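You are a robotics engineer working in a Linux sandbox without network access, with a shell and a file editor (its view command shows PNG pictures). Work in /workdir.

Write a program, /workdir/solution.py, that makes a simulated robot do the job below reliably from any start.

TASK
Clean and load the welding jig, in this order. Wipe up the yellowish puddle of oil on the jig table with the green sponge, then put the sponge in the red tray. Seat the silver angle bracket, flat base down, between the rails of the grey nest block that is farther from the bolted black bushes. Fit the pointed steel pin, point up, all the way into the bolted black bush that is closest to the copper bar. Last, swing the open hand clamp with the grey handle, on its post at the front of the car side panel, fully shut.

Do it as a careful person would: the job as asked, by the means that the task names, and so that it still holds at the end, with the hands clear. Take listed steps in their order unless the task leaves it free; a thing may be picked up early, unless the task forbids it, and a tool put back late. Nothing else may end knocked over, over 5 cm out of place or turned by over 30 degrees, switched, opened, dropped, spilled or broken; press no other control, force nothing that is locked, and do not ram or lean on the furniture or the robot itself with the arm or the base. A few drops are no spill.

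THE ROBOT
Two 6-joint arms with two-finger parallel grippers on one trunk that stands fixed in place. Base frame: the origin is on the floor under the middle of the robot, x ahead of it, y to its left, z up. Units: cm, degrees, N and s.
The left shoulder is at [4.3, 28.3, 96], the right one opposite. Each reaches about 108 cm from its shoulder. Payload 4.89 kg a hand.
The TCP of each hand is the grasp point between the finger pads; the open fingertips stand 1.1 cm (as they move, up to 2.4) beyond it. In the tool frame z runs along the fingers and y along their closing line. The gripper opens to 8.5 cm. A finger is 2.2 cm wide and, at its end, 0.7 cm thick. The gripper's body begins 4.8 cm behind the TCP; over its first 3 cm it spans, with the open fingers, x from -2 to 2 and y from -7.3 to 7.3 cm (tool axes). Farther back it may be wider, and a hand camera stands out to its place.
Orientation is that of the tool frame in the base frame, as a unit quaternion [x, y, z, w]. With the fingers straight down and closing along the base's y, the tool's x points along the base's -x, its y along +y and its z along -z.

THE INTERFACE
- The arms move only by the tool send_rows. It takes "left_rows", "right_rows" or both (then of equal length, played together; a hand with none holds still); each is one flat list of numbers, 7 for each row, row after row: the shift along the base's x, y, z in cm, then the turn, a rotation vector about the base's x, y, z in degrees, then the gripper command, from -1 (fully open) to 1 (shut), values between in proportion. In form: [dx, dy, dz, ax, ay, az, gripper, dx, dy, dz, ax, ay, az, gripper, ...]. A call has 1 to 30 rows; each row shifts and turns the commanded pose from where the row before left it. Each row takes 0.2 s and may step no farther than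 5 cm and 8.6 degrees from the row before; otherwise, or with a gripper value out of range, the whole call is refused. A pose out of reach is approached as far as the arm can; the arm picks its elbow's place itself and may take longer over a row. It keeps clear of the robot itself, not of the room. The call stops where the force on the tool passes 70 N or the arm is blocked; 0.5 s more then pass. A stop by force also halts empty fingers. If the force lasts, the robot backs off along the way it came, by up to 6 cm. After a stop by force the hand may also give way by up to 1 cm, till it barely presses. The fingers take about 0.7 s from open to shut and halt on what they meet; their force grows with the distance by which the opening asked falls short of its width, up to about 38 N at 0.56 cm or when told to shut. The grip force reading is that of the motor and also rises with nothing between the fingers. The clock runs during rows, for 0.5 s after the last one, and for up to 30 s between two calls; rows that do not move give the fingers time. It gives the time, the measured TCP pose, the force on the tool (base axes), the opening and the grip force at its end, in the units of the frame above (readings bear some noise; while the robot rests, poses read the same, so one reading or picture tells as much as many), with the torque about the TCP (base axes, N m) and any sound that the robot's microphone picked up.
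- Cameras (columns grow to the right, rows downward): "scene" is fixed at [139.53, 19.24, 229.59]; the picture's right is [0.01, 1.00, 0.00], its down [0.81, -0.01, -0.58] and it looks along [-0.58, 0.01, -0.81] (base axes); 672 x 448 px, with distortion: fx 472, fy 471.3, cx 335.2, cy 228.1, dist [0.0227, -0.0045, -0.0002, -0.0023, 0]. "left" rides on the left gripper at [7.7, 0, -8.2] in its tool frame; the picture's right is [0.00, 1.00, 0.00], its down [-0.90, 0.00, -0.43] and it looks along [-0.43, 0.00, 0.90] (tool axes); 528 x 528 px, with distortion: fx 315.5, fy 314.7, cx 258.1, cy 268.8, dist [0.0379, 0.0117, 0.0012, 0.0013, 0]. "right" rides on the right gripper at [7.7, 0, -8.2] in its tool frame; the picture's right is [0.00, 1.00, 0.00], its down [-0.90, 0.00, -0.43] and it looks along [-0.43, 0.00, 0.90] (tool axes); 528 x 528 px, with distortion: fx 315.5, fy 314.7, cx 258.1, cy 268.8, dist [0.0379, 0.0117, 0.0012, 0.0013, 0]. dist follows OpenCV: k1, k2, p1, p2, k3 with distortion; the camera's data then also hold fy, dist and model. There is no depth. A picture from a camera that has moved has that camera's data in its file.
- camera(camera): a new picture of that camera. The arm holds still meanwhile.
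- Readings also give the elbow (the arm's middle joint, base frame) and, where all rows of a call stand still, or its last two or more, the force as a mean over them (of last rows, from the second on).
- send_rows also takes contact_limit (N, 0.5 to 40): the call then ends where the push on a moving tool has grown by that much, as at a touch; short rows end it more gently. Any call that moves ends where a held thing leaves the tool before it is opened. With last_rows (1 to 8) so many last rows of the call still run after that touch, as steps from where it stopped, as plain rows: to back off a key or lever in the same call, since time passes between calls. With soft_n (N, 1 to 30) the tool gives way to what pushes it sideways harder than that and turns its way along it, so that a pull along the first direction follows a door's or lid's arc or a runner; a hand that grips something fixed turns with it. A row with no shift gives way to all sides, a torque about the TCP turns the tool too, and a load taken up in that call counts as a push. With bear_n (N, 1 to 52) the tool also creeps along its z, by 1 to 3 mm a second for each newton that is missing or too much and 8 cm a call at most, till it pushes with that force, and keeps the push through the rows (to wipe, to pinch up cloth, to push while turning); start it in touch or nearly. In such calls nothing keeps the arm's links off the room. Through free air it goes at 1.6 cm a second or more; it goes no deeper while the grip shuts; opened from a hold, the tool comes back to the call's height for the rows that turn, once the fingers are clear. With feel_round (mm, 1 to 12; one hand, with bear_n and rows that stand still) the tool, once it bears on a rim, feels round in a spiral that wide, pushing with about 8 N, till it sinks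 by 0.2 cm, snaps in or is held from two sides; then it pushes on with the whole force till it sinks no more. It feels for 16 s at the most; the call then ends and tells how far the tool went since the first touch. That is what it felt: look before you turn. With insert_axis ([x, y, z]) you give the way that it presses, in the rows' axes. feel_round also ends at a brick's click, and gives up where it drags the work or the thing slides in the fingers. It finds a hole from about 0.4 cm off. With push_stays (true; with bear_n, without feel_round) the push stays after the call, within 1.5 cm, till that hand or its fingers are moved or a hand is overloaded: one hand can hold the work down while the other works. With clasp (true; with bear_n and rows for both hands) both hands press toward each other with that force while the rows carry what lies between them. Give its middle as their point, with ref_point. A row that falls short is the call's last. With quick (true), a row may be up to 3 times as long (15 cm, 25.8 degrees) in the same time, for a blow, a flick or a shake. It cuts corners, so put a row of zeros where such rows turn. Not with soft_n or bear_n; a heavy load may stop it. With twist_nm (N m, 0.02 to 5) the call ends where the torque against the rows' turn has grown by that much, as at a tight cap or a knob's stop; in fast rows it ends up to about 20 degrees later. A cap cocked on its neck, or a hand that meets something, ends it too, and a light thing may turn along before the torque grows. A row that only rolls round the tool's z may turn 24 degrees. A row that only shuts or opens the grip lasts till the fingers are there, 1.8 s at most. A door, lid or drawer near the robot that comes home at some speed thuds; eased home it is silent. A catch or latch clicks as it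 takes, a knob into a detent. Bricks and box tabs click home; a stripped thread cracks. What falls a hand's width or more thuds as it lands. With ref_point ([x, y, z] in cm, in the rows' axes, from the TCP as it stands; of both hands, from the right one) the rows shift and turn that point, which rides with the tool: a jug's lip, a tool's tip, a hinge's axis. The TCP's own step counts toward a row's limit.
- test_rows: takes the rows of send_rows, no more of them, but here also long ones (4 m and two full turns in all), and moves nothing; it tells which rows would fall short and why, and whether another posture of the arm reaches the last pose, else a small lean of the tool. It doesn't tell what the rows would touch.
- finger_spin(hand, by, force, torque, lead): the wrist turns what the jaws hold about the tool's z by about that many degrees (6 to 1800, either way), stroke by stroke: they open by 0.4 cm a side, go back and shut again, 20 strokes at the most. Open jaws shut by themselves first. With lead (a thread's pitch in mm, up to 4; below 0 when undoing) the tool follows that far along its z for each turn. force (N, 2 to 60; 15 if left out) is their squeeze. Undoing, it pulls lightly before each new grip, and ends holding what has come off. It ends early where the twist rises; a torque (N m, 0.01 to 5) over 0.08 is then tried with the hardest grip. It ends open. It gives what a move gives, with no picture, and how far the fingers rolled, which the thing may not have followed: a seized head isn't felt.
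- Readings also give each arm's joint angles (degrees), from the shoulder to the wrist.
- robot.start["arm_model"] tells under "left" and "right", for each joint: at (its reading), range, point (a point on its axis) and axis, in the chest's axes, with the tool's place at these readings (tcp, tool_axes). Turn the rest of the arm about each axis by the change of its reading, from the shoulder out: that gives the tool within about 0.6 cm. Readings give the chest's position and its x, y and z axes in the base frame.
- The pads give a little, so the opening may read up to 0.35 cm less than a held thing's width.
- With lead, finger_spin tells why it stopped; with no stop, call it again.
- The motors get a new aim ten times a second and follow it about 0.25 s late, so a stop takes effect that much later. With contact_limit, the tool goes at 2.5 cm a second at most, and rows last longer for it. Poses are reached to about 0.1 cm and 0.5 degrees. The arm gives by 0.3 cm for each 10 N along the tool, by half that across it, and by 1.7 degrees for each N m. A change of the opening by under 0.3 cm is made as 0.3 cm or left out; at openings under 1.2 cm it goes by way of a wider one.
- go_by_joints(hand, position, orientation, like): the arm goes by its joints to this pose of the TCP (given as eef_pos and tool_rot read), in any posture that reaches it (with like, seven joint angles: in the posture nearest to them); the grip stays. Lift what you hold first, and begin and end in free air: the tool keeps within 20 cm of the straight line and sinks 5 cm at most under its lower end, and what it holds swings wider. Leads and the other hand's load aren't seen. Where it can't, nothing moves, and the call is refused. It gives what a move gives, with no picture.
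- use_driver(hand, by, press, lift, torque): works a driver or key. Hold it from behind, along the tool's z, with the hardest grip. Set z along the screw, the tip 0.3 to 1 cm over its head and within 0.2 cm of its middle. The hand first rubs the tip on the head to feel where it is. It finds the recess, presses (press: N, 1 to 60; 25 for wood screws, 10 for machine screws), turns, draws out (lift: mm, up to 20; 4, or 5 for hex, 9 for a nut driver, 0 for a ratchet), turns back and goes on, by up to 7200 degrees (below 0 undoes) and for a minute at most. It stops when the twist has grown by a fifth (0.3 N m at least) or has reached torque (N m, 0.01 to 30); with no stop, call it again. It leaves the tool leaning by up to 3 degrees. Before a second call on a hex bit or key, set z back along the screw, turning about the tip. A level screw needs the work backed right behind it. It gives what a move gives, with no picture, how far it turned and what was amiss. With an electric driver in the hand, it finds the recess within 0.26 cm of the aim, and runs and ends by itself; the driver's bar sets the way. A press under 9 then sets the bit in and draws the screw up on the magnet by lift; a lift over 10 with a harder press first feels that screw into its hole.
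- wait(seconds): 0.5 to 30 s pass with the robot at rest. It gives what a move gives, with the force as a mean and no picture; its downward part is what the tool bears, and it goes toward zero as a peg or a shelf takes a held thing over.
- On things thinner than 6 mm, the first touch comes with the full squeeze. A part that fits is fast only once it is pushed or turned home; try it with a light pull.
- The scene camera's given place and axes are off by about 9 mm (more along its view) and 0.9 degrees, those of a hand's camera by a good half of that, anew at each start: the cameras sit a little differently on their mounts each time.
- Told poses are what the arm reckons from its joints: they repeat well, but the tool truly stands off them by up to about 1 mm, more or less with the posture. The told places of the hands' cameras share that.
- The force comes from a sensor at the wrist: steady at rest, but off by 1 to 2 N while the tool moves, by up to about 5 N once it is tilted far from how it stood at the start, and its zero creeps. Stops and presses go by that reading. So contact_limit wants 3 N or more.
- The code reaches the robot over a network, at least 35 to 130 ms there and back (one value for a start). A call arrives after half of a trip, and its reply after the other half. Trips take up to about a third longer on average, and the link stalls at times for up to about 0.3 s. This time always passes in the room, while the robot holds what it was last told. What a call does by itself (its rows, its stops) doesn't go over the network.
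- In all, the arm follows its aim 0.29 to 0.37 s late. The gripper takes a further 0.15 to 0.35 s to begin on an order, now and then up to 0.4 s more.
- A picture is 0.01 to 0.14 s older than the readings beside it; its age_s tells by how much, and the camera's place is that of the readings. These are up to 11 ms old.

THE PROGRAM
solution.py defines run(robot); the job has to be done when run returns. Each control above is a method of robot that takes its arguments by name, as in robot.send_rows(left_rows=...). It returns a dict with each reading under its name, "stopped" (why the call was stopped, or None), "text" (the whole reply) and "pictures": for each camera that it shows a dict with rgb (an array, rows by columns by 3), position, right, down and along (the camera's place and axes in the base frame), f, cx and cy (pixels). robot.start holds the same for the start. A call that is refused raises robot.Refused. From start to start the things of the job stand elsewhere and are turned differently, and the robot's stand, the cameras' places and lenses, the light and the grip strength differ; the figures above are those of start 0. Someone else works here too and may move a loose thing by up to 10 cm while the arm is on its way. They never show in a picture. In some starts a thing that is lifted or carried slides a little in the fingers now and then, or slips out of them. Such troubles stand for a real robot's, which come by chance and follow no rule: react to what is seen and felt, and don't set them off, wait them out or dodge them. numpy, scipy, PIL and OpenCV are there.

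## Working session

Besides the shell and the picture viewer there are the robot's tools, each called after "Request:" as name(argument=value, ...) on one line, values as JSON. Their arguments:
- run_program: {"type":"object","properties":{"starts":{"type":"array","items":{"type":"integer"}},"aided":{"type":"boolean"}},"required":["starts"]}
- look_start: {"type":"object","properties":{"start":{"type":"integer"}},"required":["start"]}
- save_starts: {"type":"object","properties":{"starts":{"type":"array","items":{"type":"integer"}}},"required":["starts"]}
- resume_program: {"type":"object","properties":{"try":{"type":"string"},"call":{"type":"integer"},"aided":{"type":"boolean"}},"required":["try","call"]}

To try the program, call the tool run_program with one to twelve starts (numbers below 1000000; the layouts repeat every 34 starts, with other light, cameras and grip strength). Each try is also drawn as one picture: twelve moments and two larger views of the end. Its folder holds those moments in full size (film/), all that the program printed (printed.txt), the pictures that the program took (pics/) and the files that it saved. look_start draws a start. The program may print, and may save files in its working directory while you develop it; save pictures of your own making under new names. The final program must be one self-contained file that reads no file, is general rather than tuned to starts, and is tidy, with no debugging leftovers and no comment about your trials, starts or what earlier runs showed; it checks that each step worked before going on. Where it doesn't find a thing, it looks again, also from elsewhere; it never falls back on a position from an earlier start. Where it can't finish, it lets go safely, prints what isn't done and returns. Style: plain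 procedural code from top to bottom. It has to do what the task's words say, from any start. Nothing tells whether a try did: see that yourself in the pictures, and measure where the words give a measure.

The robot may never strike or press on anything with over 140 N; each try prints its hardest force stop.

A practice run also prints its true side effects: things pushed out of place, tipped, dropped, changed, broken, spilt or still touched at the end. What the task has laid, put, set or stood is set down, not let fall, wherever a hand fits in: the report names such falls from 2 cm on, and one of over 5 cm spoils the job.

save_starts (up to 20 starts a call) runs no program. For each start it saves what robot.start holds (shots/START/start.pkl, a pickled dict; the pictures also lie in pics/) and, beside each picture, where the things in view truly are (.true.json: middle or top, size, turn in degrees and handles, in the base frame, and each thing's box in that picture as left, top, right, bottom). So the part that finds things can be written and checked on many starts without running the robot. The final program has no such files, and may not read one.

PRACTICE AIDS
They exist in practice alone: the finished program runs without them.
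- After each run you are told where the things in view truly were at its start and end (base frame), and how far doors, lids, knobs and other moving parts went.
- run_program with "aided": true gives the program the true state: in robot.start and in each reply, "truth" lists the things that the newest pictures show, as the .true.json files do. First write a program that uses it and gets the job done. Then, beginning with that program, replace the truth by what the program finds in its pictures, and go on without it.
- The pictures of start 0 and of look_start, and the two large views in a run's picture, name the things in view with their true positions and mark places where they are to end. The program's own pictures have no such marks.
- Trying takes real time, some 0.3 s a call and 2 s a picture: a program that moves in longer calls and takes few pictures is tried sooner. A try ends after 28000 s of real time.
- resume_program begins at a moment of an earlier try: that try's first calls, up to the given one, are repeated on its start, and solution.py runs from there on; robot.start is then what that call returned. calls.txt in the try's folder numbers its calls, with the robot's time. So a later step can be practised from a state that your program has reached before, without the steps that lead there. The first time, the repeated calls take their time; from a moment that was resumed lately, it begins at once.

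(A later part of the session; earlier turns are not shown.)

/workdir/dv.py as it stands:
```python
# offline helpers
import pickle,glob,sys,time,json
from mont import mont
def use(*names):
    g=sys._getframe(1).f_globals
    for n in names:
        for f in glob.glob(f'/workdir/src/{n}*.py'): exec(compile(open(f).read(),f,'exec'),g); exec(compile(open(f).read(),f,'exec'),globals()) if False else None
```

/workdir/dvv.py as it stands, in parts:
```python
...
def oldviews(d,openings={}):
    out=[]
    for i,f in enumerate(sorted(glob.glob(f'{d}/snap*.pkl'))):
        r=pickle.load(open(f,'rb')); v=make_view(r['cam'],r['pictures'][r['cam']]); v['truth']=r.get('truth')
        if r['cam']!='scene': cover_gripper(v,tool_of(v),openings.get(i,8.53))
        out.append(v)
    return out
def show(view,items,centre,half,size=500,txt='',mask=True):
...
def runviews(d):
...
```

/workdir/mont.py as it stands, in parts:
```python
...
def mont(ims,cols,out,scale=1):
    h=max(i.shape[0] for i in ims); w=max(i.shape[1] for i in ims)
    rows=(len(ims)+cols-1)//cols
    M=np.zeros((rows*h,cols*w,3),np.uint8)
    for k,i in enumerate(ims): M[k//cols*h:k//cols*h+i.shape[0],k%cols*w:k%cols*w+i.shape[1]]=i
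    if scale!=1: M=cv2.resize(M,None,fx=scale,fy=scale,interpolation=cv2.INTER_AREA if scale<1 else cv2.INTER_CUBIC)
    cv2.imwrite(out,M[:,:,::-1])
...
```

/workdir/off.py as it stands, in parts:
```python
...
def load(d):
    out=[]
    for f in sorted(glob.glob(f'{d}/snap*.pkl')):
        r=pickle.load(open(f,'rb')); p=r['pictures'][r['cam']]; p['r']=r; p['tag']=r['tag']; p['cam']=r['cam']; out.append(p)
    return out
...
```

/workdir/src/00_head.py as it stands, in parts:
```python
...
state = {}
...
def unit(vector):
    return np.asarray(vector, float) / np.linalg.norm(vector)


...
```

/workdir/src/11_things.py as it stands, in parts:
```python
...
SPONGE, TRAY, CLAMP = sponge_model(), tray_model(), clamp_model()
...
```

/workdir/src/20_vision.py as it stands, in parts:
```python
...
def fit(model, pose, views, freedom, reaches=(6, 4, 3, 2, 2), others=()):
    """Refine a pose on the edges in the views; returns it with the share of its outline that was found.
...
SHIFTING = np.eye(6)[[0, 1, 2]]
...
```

```bash
cd /workdir && ls runs runs/007_start1 runs/007_start1/pics | head -80; cat runs/007_start1/out.txt | head -60; cat vw.py mont.py ls1.py
```

```text
runs:
003_start1
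004_start1
005_start1
006_start1
006_start28
006_start32
007_start1
007_start28

runs/007_start1:
calls.txt
film
film.png
log.pkl
out.txt
pics
printed.txt
solution.py
state.pkl

runs/007_start1/pics:
000_left.json
000_left.png
000_right.json
000_right.png
000_scene.json
000_scene.png
003_right.json
003_right.png
007_right.json
007_right.png
010_right.json
010_right.png
014_right.json
014_right.png
017_right.json
017_right.png
021_right.json
021_right.png
024_right.json
024_right.png
028_right.json
028_right.png
032_right.json
032_right.png
037_right.json
037_right.png
041_right.json
041_right.png
049_right.json
049_right.png
062_right.json
062_right.png
[21] calibration [ 0.39  0.05 -0.78 -0.33  0.26  0.17] [57.26 20.52 74.04 85.55 -7.78 74.03] 9 0.01
[21] bush [83.44 -2.64 70.99] 0.18
[21] bush [59.74 41.61 70.99] 0.08
[21] bush [59.73 41.61 70.99] 0.09
[21] bush [51.75 57.71 70.99] 0.17
[21] bush [71.89 57.89 70.99] 0.19
[21] bush [101.14 -26.23  70.99] 0.68
[21] bush [77.9  12.63 70.99] 0.17
[21] bush [78.69 13.72 70.99] 0.15
[21] bush [ 95.46 -20.55  70.99] 0.74
[21] bush [121.16 -14.42  70.99] 0.13
[21] bush [72.28 57.54 70.99] 0.22
[21] bush [80.58 65.33 70.99] 0.24
[21] bush [79.74 70.82 70.99] 0.32
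[21] bush [80.58 65.33 70.99] 0.24
[21] bush [31.78 52.16 70.99] 0.14
[24] bush [83.45 -2.62 70.99] 0.17
[24] bush [60.71 42.55 70.99] 0.08
[24] bush [60.71 42.69 70.99] 0.08
[24] bush [51.75 57.71 70.99] 0.17
[24] bush [71.89 57.89 70.99] 0.19
[24] bush [101.14 -26.23  70.99] 0.68
[24] bush [77.9  12.63 70.99] 0.17
[24] bush [78.69 13.72 70.99] 0.15
[24] bush [ 95.46 -20.55  70.99] 0.74
[24] bush [121.16 -14.42  70.99] 0.13
[24] bush [72.28 57.54 70.99] 0.22
[24] bush [80.58 65.33 70.99] 0.24
[24] bush [79.74 70.82 70.99] 0.32
[24] bush [80.58 65.33 70.99] 0.24
[24] bush [31.78 52.16 70.99] 0.14
[24] recognise tray False [28.98 26.19 70.99] 0.78
[24] first tray (array([28.98, 26.19, 70.99]), np.float64(134.9255523958614))
[24] recognise sponge False [ 53.88 -12.49  70.99] 0.54
[24] first sponge (array([ 53.88, -12.49,  70.99]), np.float64(134.61960807710764))
[24] recognise bracket False [64.28 -2.04 70.99] 0.59
[24] first bracket (array([64.28, -2.04, 70.99]), np.float64(-46.303301891656425))
[24] recognise pin False [ 72.86 -13.47  70.99] 0.58
[24] first pin (array([ 72.86, -13.47,  70.99]), np.float64(0.011164508235308571))
[24] puddle [62.38 -6.15 70.99] 99.16
[27] locate sponge [ 53.74 -12.29  70.99] 0.35
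[27] recognise sponge False [ 53.94 -12.86  70.99] 0.33
[31] still sponge [0.28 0.02 0.  ] 0.47
[34] still sponge [ 0.17 -0.12  0.  ] 0.39
[41] oil [] 0.8
[51] oil [1.3] 0.78
Traceback (most recent call last):
  File "solution.py", line 1532, in run
    try: _run(r)
         ~~~~^^^
  File "solution.py", line 1492, in run
    stow_sponge(hand, wipe_oil(hand, puddle))
                      ~~~~~~~~^^^^^^^^^^^^^^
  File "solution.py", line 1241, in wipe_oil
    raise Trouble("there is no room to wipe")
<run_path>.Trouble: there is no room to wipe

from dv import *
use('00','10','11','2','30'); exec(open('dvv.py').read())
V=runviews(sys.argv[1]); sel=eval(sys.argv[2]); sc=float(sys.argv[4]) if len(sys.argv)>4 else .6
ims=[]
for i in sel:
    if i<len(V):
        im=cv2.resize(V[i]['rgb'].astype(np.uint8),(528,528)); cv2.putText(im,f"{i} c{V[i]['call']}",(5,30),0,1,(255,0,255),2); ims.append(im)
mont(ims,int(sys.argv[3]),sys.argv[5] if len(sys.argv)>5 else 'v/a.png',sc); print(len(V))
import pickle,sys,numpy as np,cv2
def mont(ims,cols,out,scale=1):
    h=max(i.shape[0] for i in ims); w=max(i.shape[1] for i in ims)
    rows=(len(ims)+cols-1)//cols
    M=np.zeros((rows*h,cols*w,3),np.uint8)
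    for k,i in enumerate(ims): M[k//cols*h:k//cols*h+i.shape[0],k%cols*w:k%cols*w+i.shape[1]]=i
    if scale!=1: M=cv2.resize(M,None,fx=scale,fy=scale,interpolation=cv2.INTER_AREA if scale<1 else cv2.INTER_CUBIC)
    cv2.imwrite(out,M[:,:,::-1])
if __name__=='__main__':
    cam=sys.argv[1]; ims=[]
    for s in sys.argv[4:]:
        im=pickle.load(open(f'shots/{s}/start.pkl','rb'))['pictures'][cam]['rgb'].copy()
        cv2.putText(im,s,(5,20),0,0.7,(255,0,255),2); ims.append(im)
    mont(ims,int(sys.argv[3]),sys.argv[2])
import json,pickle,sys,numpy as np
def truth(s):
    T={}
    for c in ['scene','left','right']:
        for t in json.load(open(f'shots/{s}/pics/000_{c}.true.json'))['things']:
            T.setdefault(t['name'],t)
    return T
if __name__=='__main__':
  for s in range(40):
    d=pickle.load(open(f'shots/{s}/start.pkl','rb'))
    T=truth(s)
    print(s,' '.join(f"{n.split()[-1][:4]}{(t.get('centre') or t.get('top'))}{t.get('yaw','')}".replace(' ','') for n,t in T.items()), d['pictures']['scene']['rgb'].shape[:2], d['pictures']['left']['rgb'].shape[:2])
```

View /workdir/start0/pics/000_scene.png

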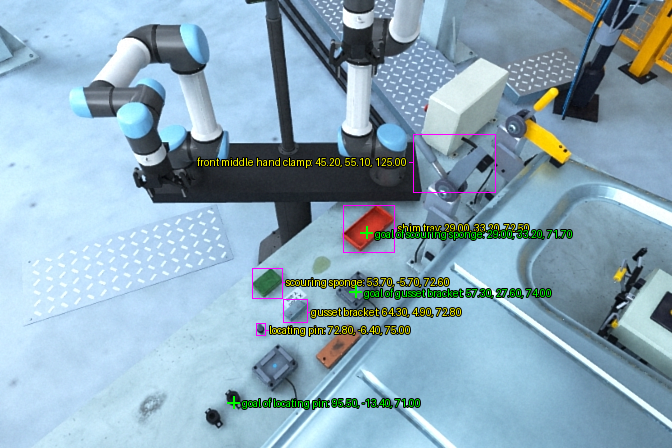

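```bash
cd /workdir && python3 vw.py runs/007_start1 "[3,4,5,6,7,8,9,10,11,14,15]" 4 0.75 v/a.png
```

```text
16
```

View /workdir/v/a.png

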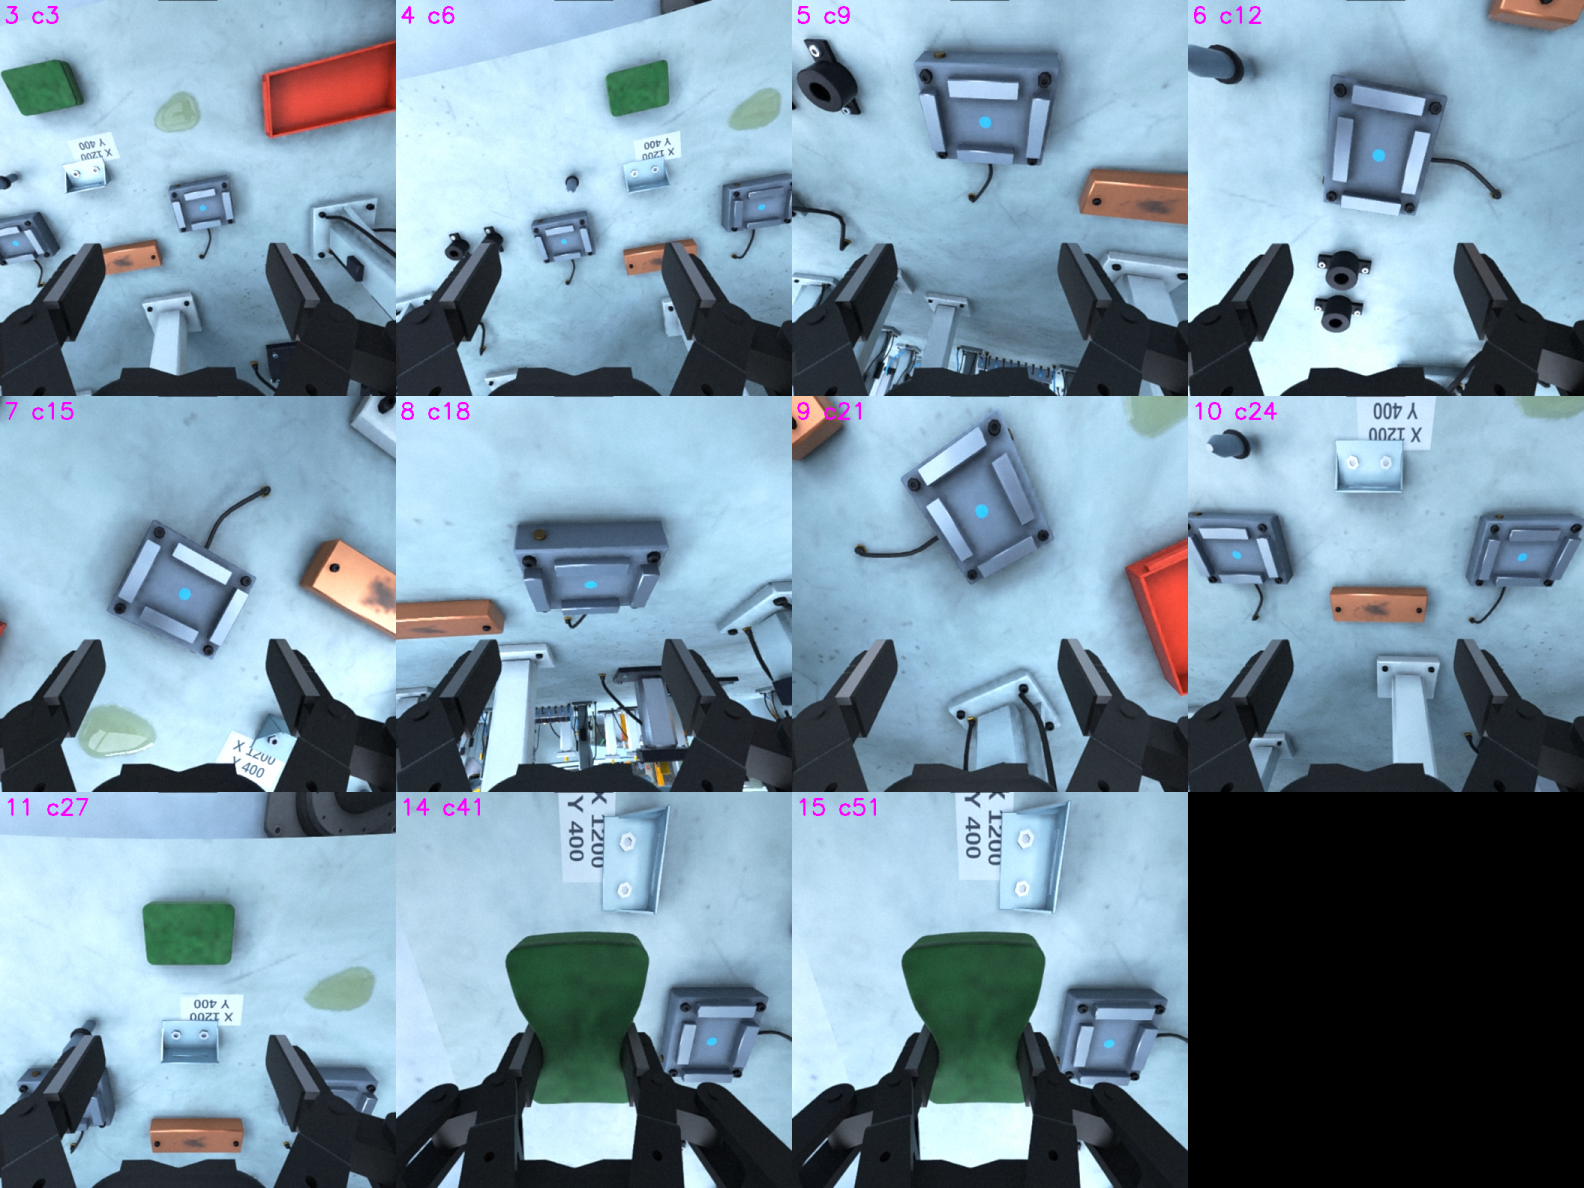

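```bash
cd /workdir && cat > t6.py <<'E'
from dv import *
use('00','10','11','2','30'); exec(open('dvv.py').read())
ims=[]
for d in ['runs/006_start1','runs/006_start28','runs/006_start32','runs/007_start28']:
    V=runviews(d)
    for v in V[-2:]:
        ims.append(cv2.resize(v['rgb'].astype(np.uint8),(528,528)))
mont(ims,4,'v/a.png',0.75)
E
python3 t6.py; python3 mont.py scene v/b.png 2 1 28 32 24
```

```text
(no output)
```

View /workdir/v/a.png

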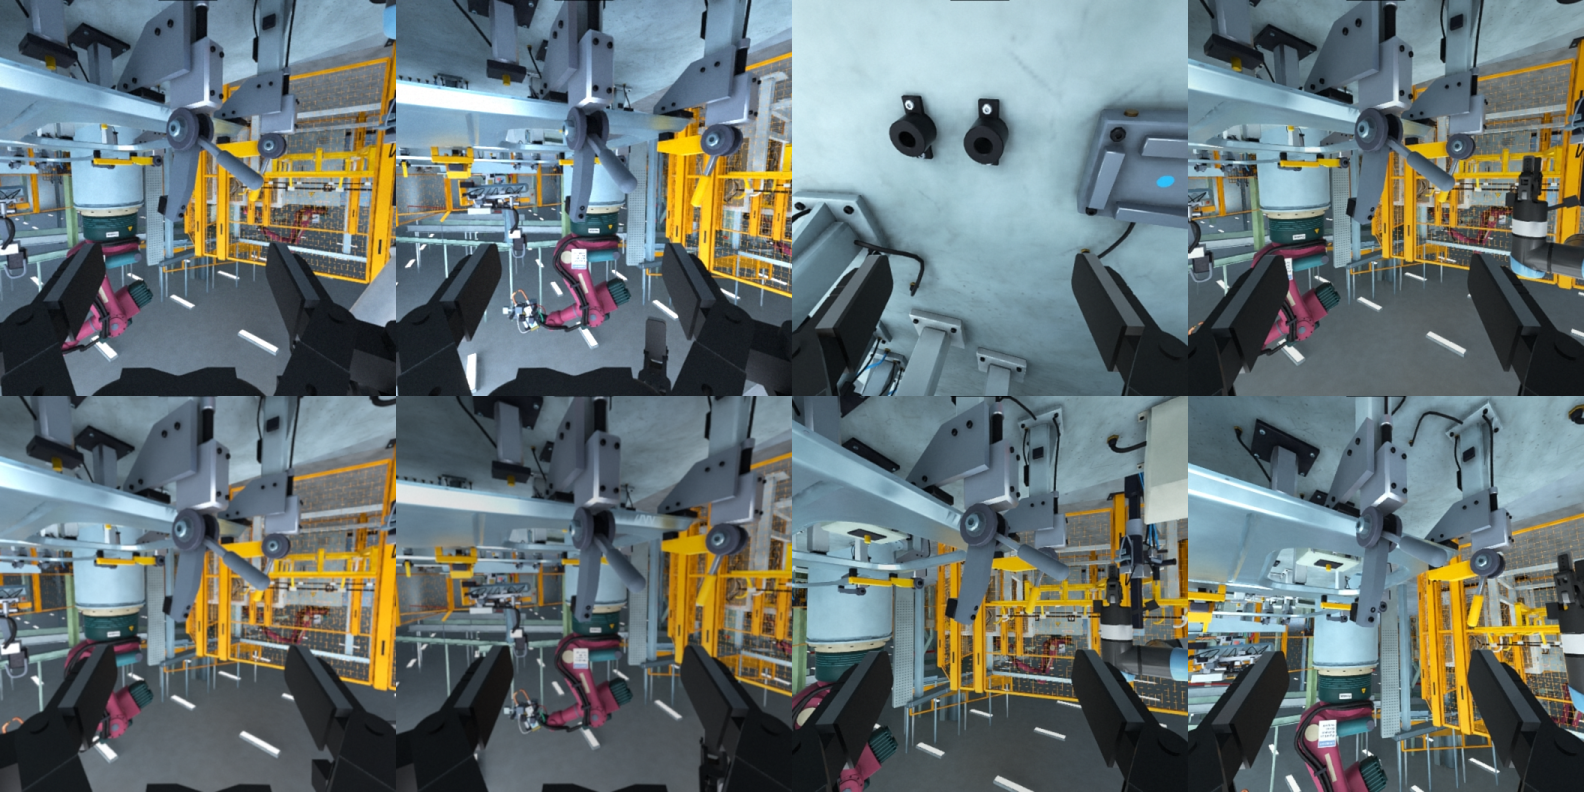

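View /workdir/v/b.png

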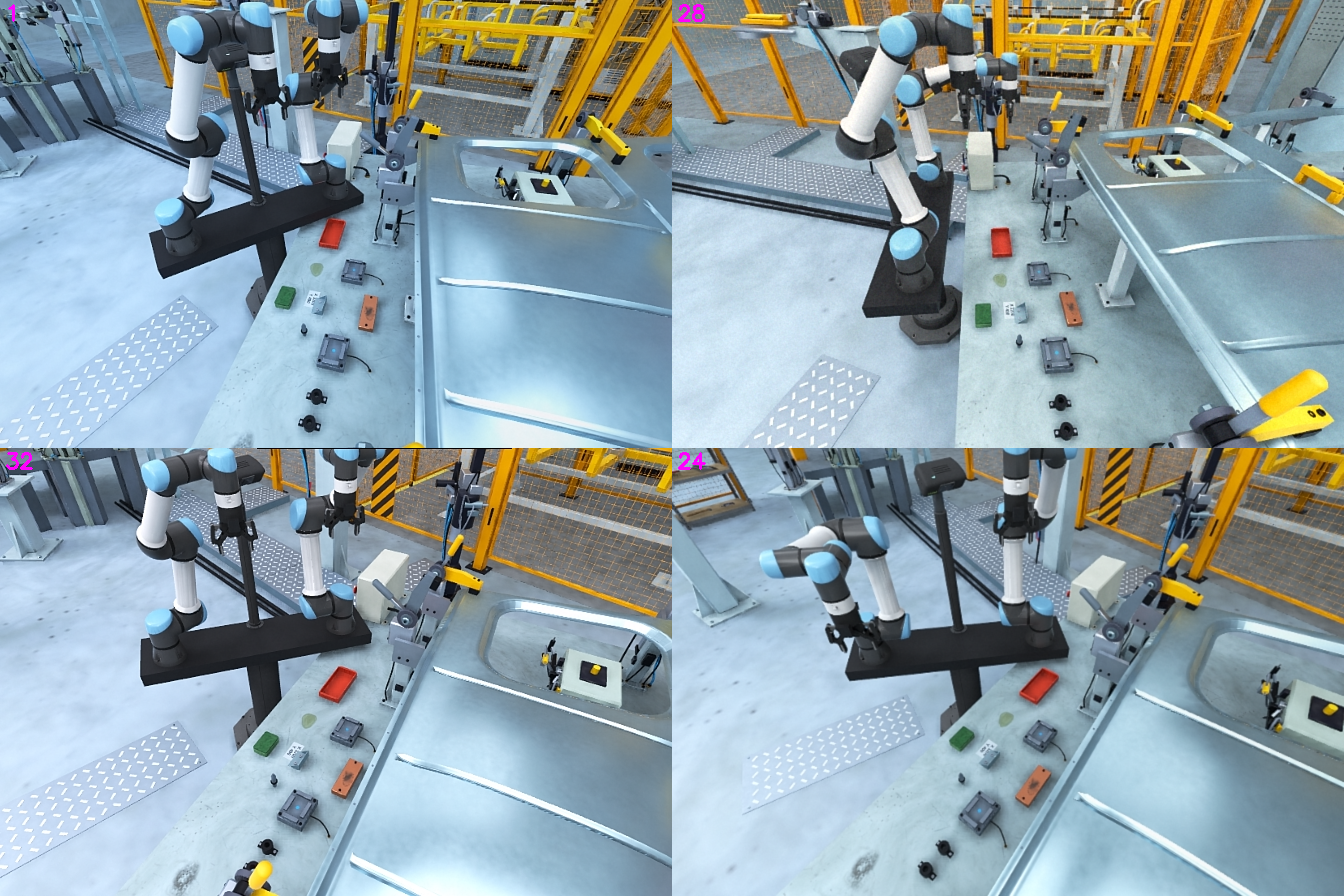

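```bash
cd /workdir && cat > t6.py <<'E'
from dv import *
use('00','10','11','2','30'); exec(open('dvv.py').read())
A=oldviews('runs/003_start1'); B=oldviews('runs/004_start1')
ims=[]
for v in A[19:23]+B[26:30]:
    print(v['name'],v['told'][0],v['told'][1][:,2],[t for t in (v['truth'] or []) if 'clamp' in t['name']])
    ims.append(cv2.resize(v['rgb'].astype(np.uint8),(528,528)))
mont(ims,4,'v/a.png',0.75)
E
python3 t6.py
```

```text
left [ 24.6   19.62 151.23] [ 0.3  0.3 -0.9] [{'name': 'front middle hand clamp', 'centre': [45.2, 48.1, 125.0], 'handles': [[36.9, 39.7, 125.5]], 'moves': 'turns', 'axis': [0.71, -0.71, 0.0], 'pivot': [45.3, 48.1, 117.5], 'now': 75.0, 'shut_open': [0.0, 75.0]}]
left [ 20.37  23.49 143.28] [ 0.59  0.58 -0.56] [{'name': 'front middle hand clamp', 'centre': [45.2, 48.1, 125.0], 'handles': [[36.9, 39.7, 125.5]], 'moves': 'turns', 'axis': [0.71, -0.71, 0.0], 'pivot': [45.3, 48.1, 117.5], 'now': 75.0, 'shut_open': [0.0, 75.0]}]
left [ 40.1   14.36 143.09] [-0.    0.83 -0.56] [{'name': 'front middle hand clamp', 'centre': [45.2, 48.1, 125.0], 'handles': [[36.9, 39.7, 125.5]], 'moves': 'turns', 'axis': [0.71, -0.71, 0.0], 'pivot': [45.3, 48.1, 117.5], 'now': 75.0, 'shut_open': [0.0, 75.0]}]
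left [ 55.94  14.53 135.47] [-0.32  0.88 -0.34] [{'name': 'front middle hand clamp', 'centre': [45.2, 48.1, 125.0], 'handles': [[36.9, 39.7, 125.5]], 'moves': 'turns', 'axis': [0.71, -0.71, 0.0], 'pivot': [45.3, 48.1, 117.5], 'now': 75.0, 'shut_open': [0.0, 75.0]}]
left [ 23.15  26.07 129.33] [ 0.7   0.7  -0.15] [{'name': 'front middle hand clamp', 'centre': [45.2, 48.1, 125.0], 'handles': [[36.9, 39.7, 125.5]], 'moves': 'turns', 'axis': [0.71, -0.71, 0.0], 'pivot': [45.3, 48.1, 117.5], 'now': 75.0, 'shut_open': [0.0, 75.0]}]
left [ 29.09  32.08 123.69] [ 0.7   0.7  -0.14] [{'name': 'front middle hand clamp', 'centre': [45.2, 48.1, 125.0], 'handles': [[36.9, 39.7, 125.5]], 'moves': 'turns', 'axis': [0.71, -0.71, 0.0], 'pivot': [45.3, 48.1, 117.5], 'now': 75.0, 'shut_open': [0.0, 75.0]}, {'name': 'front left hand clamp', 'centre': [23.8, 80.0, 119.4], 'handles': [[21.7, 78.5, 131.0]], 'moves': 'turns', 'axis': [0.57, -0.82, 0.0], 'pivot': [17.9, 75.8, 117.5], 'now': -0.0, 'shut_open': [0.0, 75.0]}]
left [ 45.5   48.4  141.55] [ 0.07  0.06 -1.  ] [{'name': 'front middle hand clamp', 'centre': [50.4, 53.2, 119.5], 'handles': [[48.6, 51.4, 131.0]], 'moves': 'turns', 'axis': [0.71, -0.71, 0.0], 'pivot': [45.3, 48.1, 117.5], 'now': -0.0, 'shut_open': [0.0, 75.0]}, {'name': 'front left hand clamp', 'centre': [23.8, 80.0, 119.4], 'handles': [[21.7, 78.5, 131.0]], 'moves': 'turns', 'axis': [0.57, -0.82, 0.0], 'pivot': [17.9, 75.8, 117.5], 'now': -0.0, 'shut_open': [0.0, 75.0]}]
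left [ 48.16  50.94 149.55] [ 0.05  0.06 -1.  ] [{'name': 'front middle hand clamp', 'centre': [50.4, 53.2, 119.5], 'handles': [[48.6, 51.4, 131.0]], 'moves': 'turns', 'axis': [0.71, -0.71, 0.0], 'pivot': [45.3, 48.1, 117.5], 'now': -0.0, 'shut_open': [0.0, 75.0]}, {'name': 'front left hand clamp', 'centre': [23.8, 80.0, 119.4], 'handles': [[21.7, 78.5, 131.0]], 'moves': 'turns', 'axis': [0.57, -0.82, 0.0], 'pivot': [17.9, 75.8, 117.5], 'now': -0.0, 'shut_open': [0.0, 75.0]}]
```

View /workdir/v/a.png

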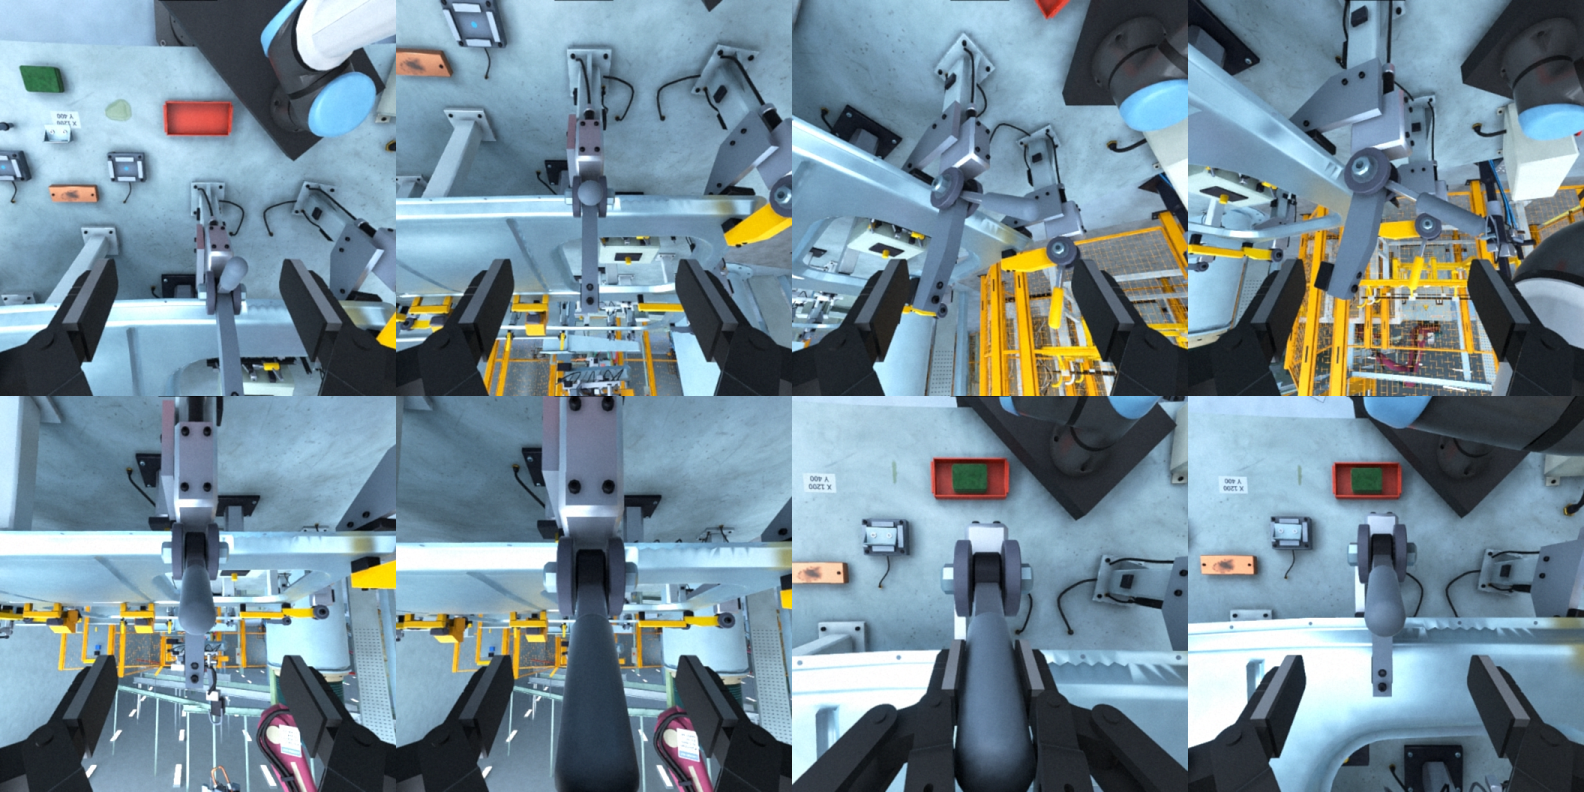

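```bash
cd /workdir && cat > t7.py <<'E'
from dv import *
use('00','10','11','2','30'); exec(open('dvv.py').read())
def cpose(t):
    ax=unit(t['axis']); p=np.array(t['pivot']); h=np.array(t['handles'][0])-p; h=unit(h-ax*(h@ax))
    # shutting turns x toward y: z = -axis or axis
    z=ax if np.cross(ax,h)@Z>0 or t['now']<1 else -ax
    return p,np.array([h,np.cross(z,h),z]).T
def getviews():
    out=[]
    A=oldviews('runs/003_start1'); B=oldviews('runs/004_start1')
    for v in A[19:23]+B[26:27]:
        t=[t for t in v['truth'] if 'middle' in t['name']][0]; v['mount']=np.zeros(6); out.append((v,cpose(t)))
    for d in ['runs/006_start1','runs/006_start32','runs/007_start28']:
        V=runviews(d); m=pickle.load(open(d+'/state.pkl','rb'))['mounts']
        for v in V[-2:]:
            v['mount']=m['right']; out.append((v,cpose(v['truth']['front middle hand clamp'])))
    return out
if __name__=='__main__':
  ims=[]
  for v,p in getviews():
    state['mounts'][v['name']]=v['mount']
    q,s=fit(CLAMP,p,[v],SHIFTING,(6,4,3,2,2))
    print(p[0],q[0]-p[0],round(s,2), np.degrees(np.arcsin(p[1][2,0])))
    d=np.linalg.norm(p[0]-v['told'][0])
    ims.append(show(v,[(CLAMP,q if v['name']=='left' else p)],p[0]+p[1]@[5,4,0],17*315/d,600,mask=False))
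  mont([ims[i] for i in (2,3,5,6,9,10)],3,'v/a.png',0.9)
E
python3 t7.py
```

```text
Traceback (most recent call last):
  File "/workdir/t7.py", line 20, in <module>
    for v,p in getviews():
               ~~~~~~~~^^
  File "/workdir/t7.py", line 14, in getviews
    V=runviews(d); m=pickle.load(open(d+'/state.pkl','rb'))['mounts']
                                 ~~~~^^^^^^^^^^^^^^^^^^^^^
FileNotFoundError: [Errno 2] No such file or directory: 'runs/006_start1/state.pkl'
```

View /workdir/v/a.png

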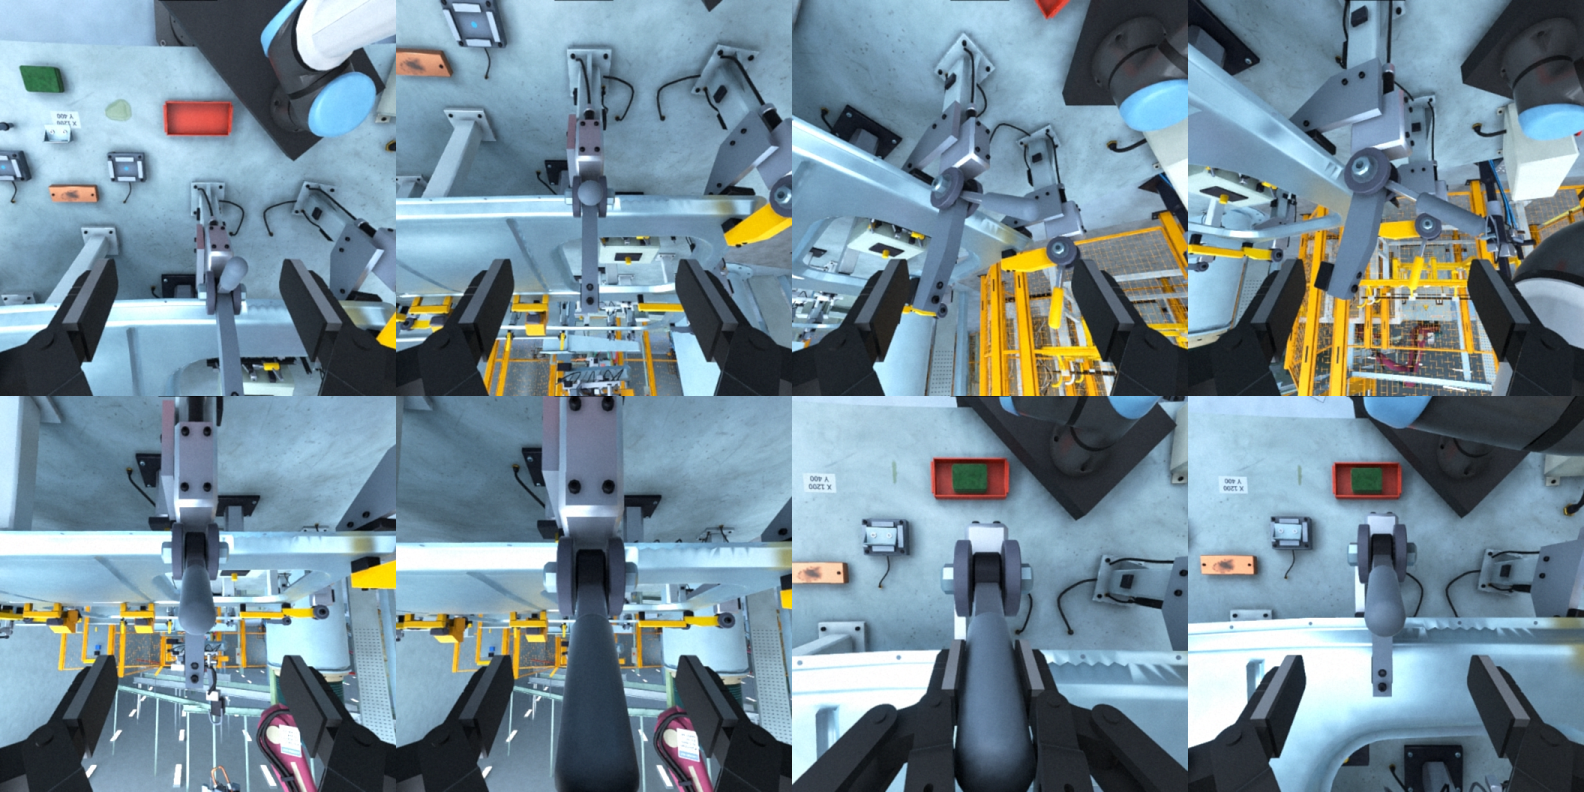

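```bash
cd /workdir && grep -h calib runs/006_start32/*.txt | head -2; sed -i "s#m=pickle.load(open(d+'/state.pkl','rb'))\['mounts'\]#m=pickle.load(open(d.replace('006','007')+'/state.pkl','rb'))['mounts'] if '32' not in d else {'right':np.zeros(6)}#" t7.py && python3 t7.py
```

```text
calibration [-0.43 -0.2  -0.24  0.05  0.23  0.07] [[96.1  -4.26 73.94]
[ 45.3  48.1 117.5] [-1.16 -1.83  2.23] 0.49 33.95770548863629
[ 45.3  48.1 117.5] [-1.65 -1.6   2.11] 0.53 33.95770548863629
[ 45.3  48.1 117.5] [-0.51 -1.74  1.82] 0.44 33.95770548863629
[ 45.3  48.1 117.5] [ 0.34 -1.42  1.46] 0.46 33.95770548863629
[ 45.3  48.1 117.5] [ 0.   -0.14  0.42] 0.34 33.95770548863629
[ 45.3  48.1 117.5] [ 0.05 -2.99  0.57] 0.47 33.95770548863629
[ 45.3  48.1 117.5] [-1.21 -2.81  0.56] 0.45 33.95770548863629
[ 55.8  51.6 117.5] [-0.21 -2.52  0.84] 0.44 34.2763355835956
[ 55.8  51.6 117.5] [-1.33 -2.69  1.19] 0.45 34.2763355835956
[ 71.   -8.  117.5] [-1.39 -2.17  0.78] 0.45 34.13594007791228
[ 71.   -8.  117.5] [-2.05 -1.38  1.11] 0.47 34.13594007791228
```

View /workdir/v/a.png

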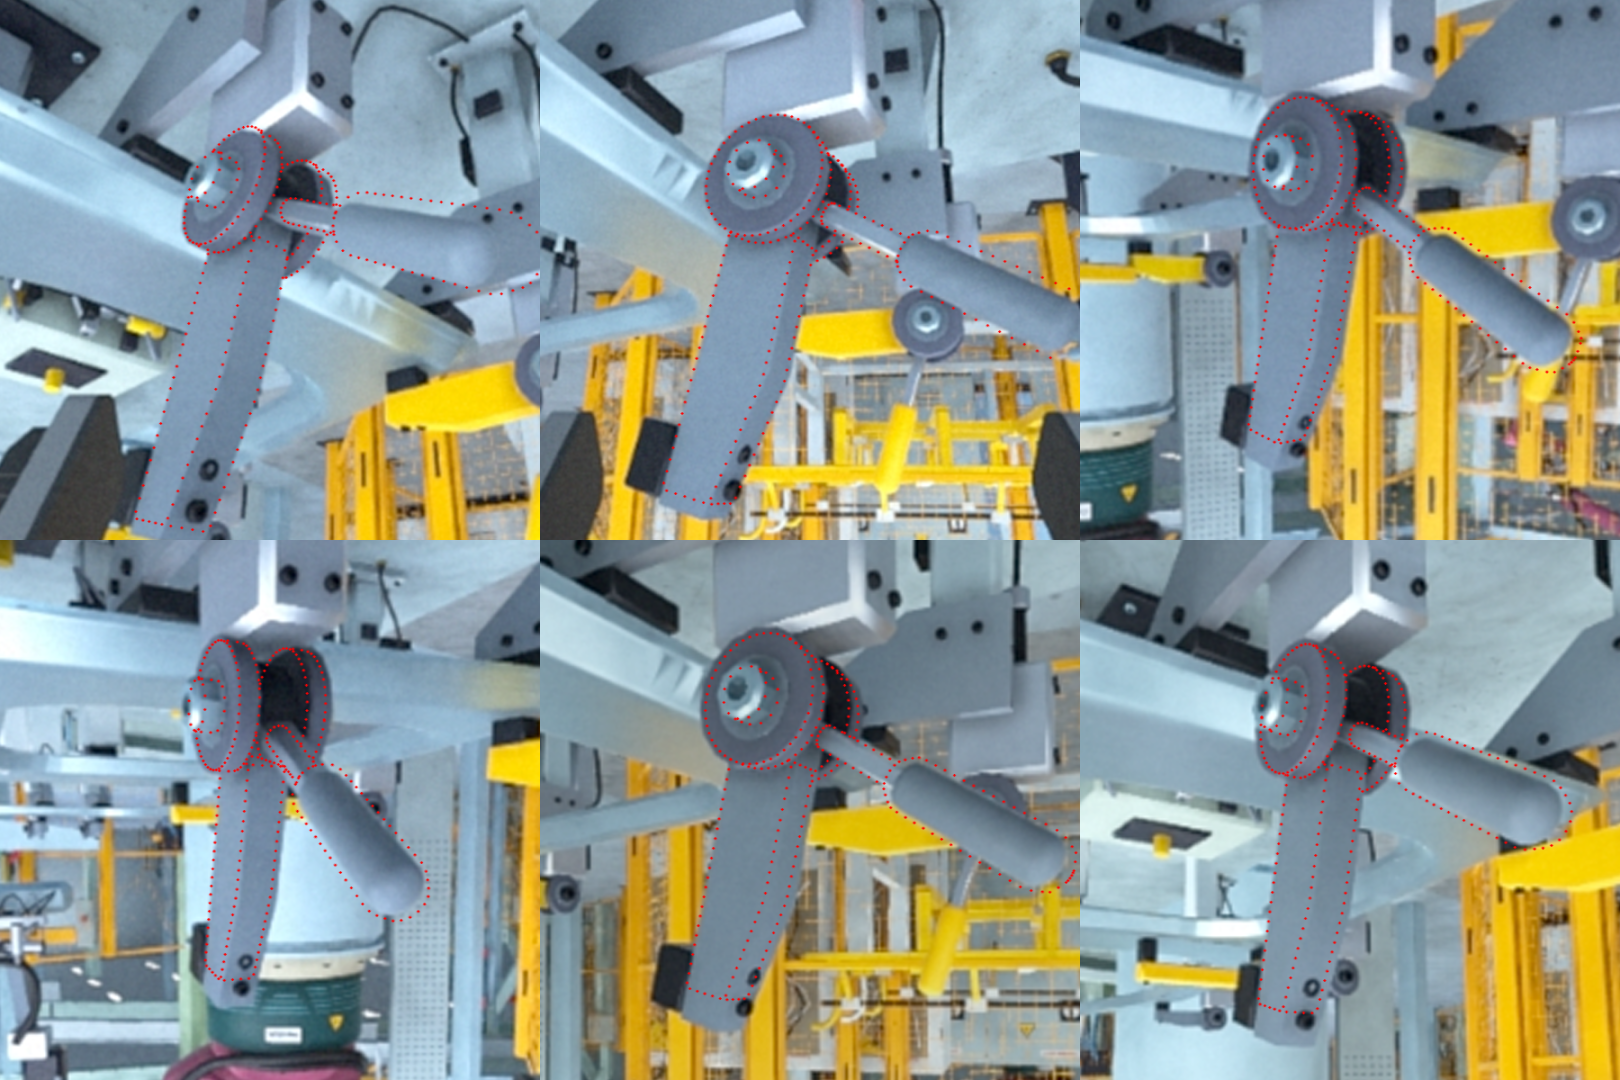

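```bash
cd /workdir && ls runs/004_start1 | head -8; tail -32 runs/004_start1/printed.txt | cut -c1-260; grep -n -i -A28 "def clamp\|# clamp" runs/004_start1/solution.py | tail -50
```

```text
calls.txt
film
film.png
pics
printed.txt
snap000_sp.pkl
snap001_held.pkl
snap002_oil0.pkl
move right [59.  22.2 88. ] err [-0.04  0.04 -0.01] 0.33 q [41.3, 53.2, 0.0, 50.4, 103.8, 90.1, 86.5] F [1.0, 0.1, -0.3] t 74.1
grip -1 8.53 0.0
move right [ 72.8 -13.4  92. ] err [-0.03 -0.08  0.  ] 0.02 q [12.5, 35.8, 0.0, 75.5, 111.3, 90.0, 112.5] F [1.1, -0.5, -0.4] t 78.9
move right [ 72.8 -13.4  90. ] err [-0.08  0.13  0.03] 0.14 q [8.5, 31.6, 0.0, 107.8, 177.7, 77.6, 164.9] F [0.1, 0.0, 0.8] t 81.7
grip -0.17647058823529416 5.04 0.1
move right [ 72.23 -13.7   81.97] err [-0.  0.  0.] 0.05 q [8.1, 40.5, 0.0, 109.7, 188.4, 77.4, 164.5] F [-0.3, 0.1, 0.1] t 84.5
move right [ 72.23 -13.7   76.97] err [ 0.02  0.06 -0.04] 0.11 q [8.2, 46.9, 0.0, 108.8, 193.9, 77.4, 164.6] F [0.1, 0.6, -0.1] t 85.7
grip 0.43529411764705883 2.56 2.8
grip 1 2.56 23.9
move right [ 72.23 -13.7   82.97] err [ 0.07  0.   -0.05] 0.24 q [8.1, 39.3, 0.0, 109.6, 187.1, 77.5, 164.4] F [0.7, 0.5, -0.7] t 90.1
move right [ 94.93 -20.8   82.97] err [-0.11  0.04 -0.02] 0.45 q [0.3, 57.3, 0.0, 69.6, 163.7, 72.3, 158.0] F [-0.2, 0.0, -1.1] t 92.1
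move right [ 94.93 -20.8   80.57] err [ 0.08 -0.04  0.07] 0.26 q [0.5, 59.5, 0.0, 68.9, 165.1, 73.0, 158.3] F [0.0, 0.6, -0.8] t 93.0
STOP stopped in row 4 (right hand): the force on the tool changed by as much as was asked; the commanded pose now lies on the row's line, as far along as the tool got
move right [ 94.93 -20.8   75.97] err [0.07 0.01 4.05] 0.26 q [0.4, 60.0, 0.0, 68.9, 165.5, 72.9, 158.3] F [-0.2, 0.2, -0.7] t 94.5
grip 0.05882352941176472 3.99 0.0
move right [ 94.93 -20.8   83.97] err [-0.07 -0.03 -0.04] 0.37 q [0.2, 56.5, 0.0, 69.5, 162.8, 72.2, 158.0] F [0.3, 0.2, -0.2] t 96.9
move right [ 60. -25. 105.] err [ 0.   -0.06  0.  ] 0.15 q [-5.5, -3.1, 0.0, 124.9, 156.7, 69.1, 153.1] F [0.4, -0.2, -0.7] t 100.0
move left [ 31.03  33.83 131.09] err [-0.09 -0.06  0.04] 0.22 q [31.7, -37.7, 0.0, 110.3, 91.8, 143.7, 66.8] F [2.7, -1.3, 0.1] t 102.9
move left [ 36.9  39.7 125.5] err [-0.01  0.12 -0.04] 0.33 q [9.7, -40.1, 0.0, 124.4, 125.0, 132.8, 38.1] F [0.5, -1.3, 1.0] t 104.3
grip 0.05882352941176472 4.03 0.0
grip 1 3.13 26.3
0 [-3.0, -3.9, -1.9] [0.07, 0.37, 0.5] [] [66.7]
1 [-3.1, -1.9, -2.1] [0.01, 0.42, 0.21] [] [58.0]
2 [-3.0, -2.0, -1.1] [-0.07, 0.32, -0.18] [] [49.4]
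3 [-4.4, -1.0, -1.7] [-0.12, 0.26, -0.12] [] [40.8]
4 [-1.6, -1.8, -1.2] [-0.1, -0.02, -0.33] [] [32.2]
5 [-3.0, -2.1, 0.7] [-0.1, 0.17, -0.18] [] [23.7]
6 [-1.4, -2.5, 1.0] [0.04, 0.19, 0.05] [] [14.7]
7 [3.2, 3.3, 1.5] [-0.35, 0.23, -0.15] [] [5.4]
8 [-13.7, -11.1, 9.0] [0.63, -0.9, -0.02] ['heard: click'] [-0.0]
grip -1 8.53 0.1
move left [ 51.09  53.87 140.54] err [ 0.09  0.04 -1.46] 0.82 q [-33.5, 31.0, 0.0, 2.1, 12.6, 86.2, 10.5] F [-1.0, 0.5, 0.5] t 121.2
```

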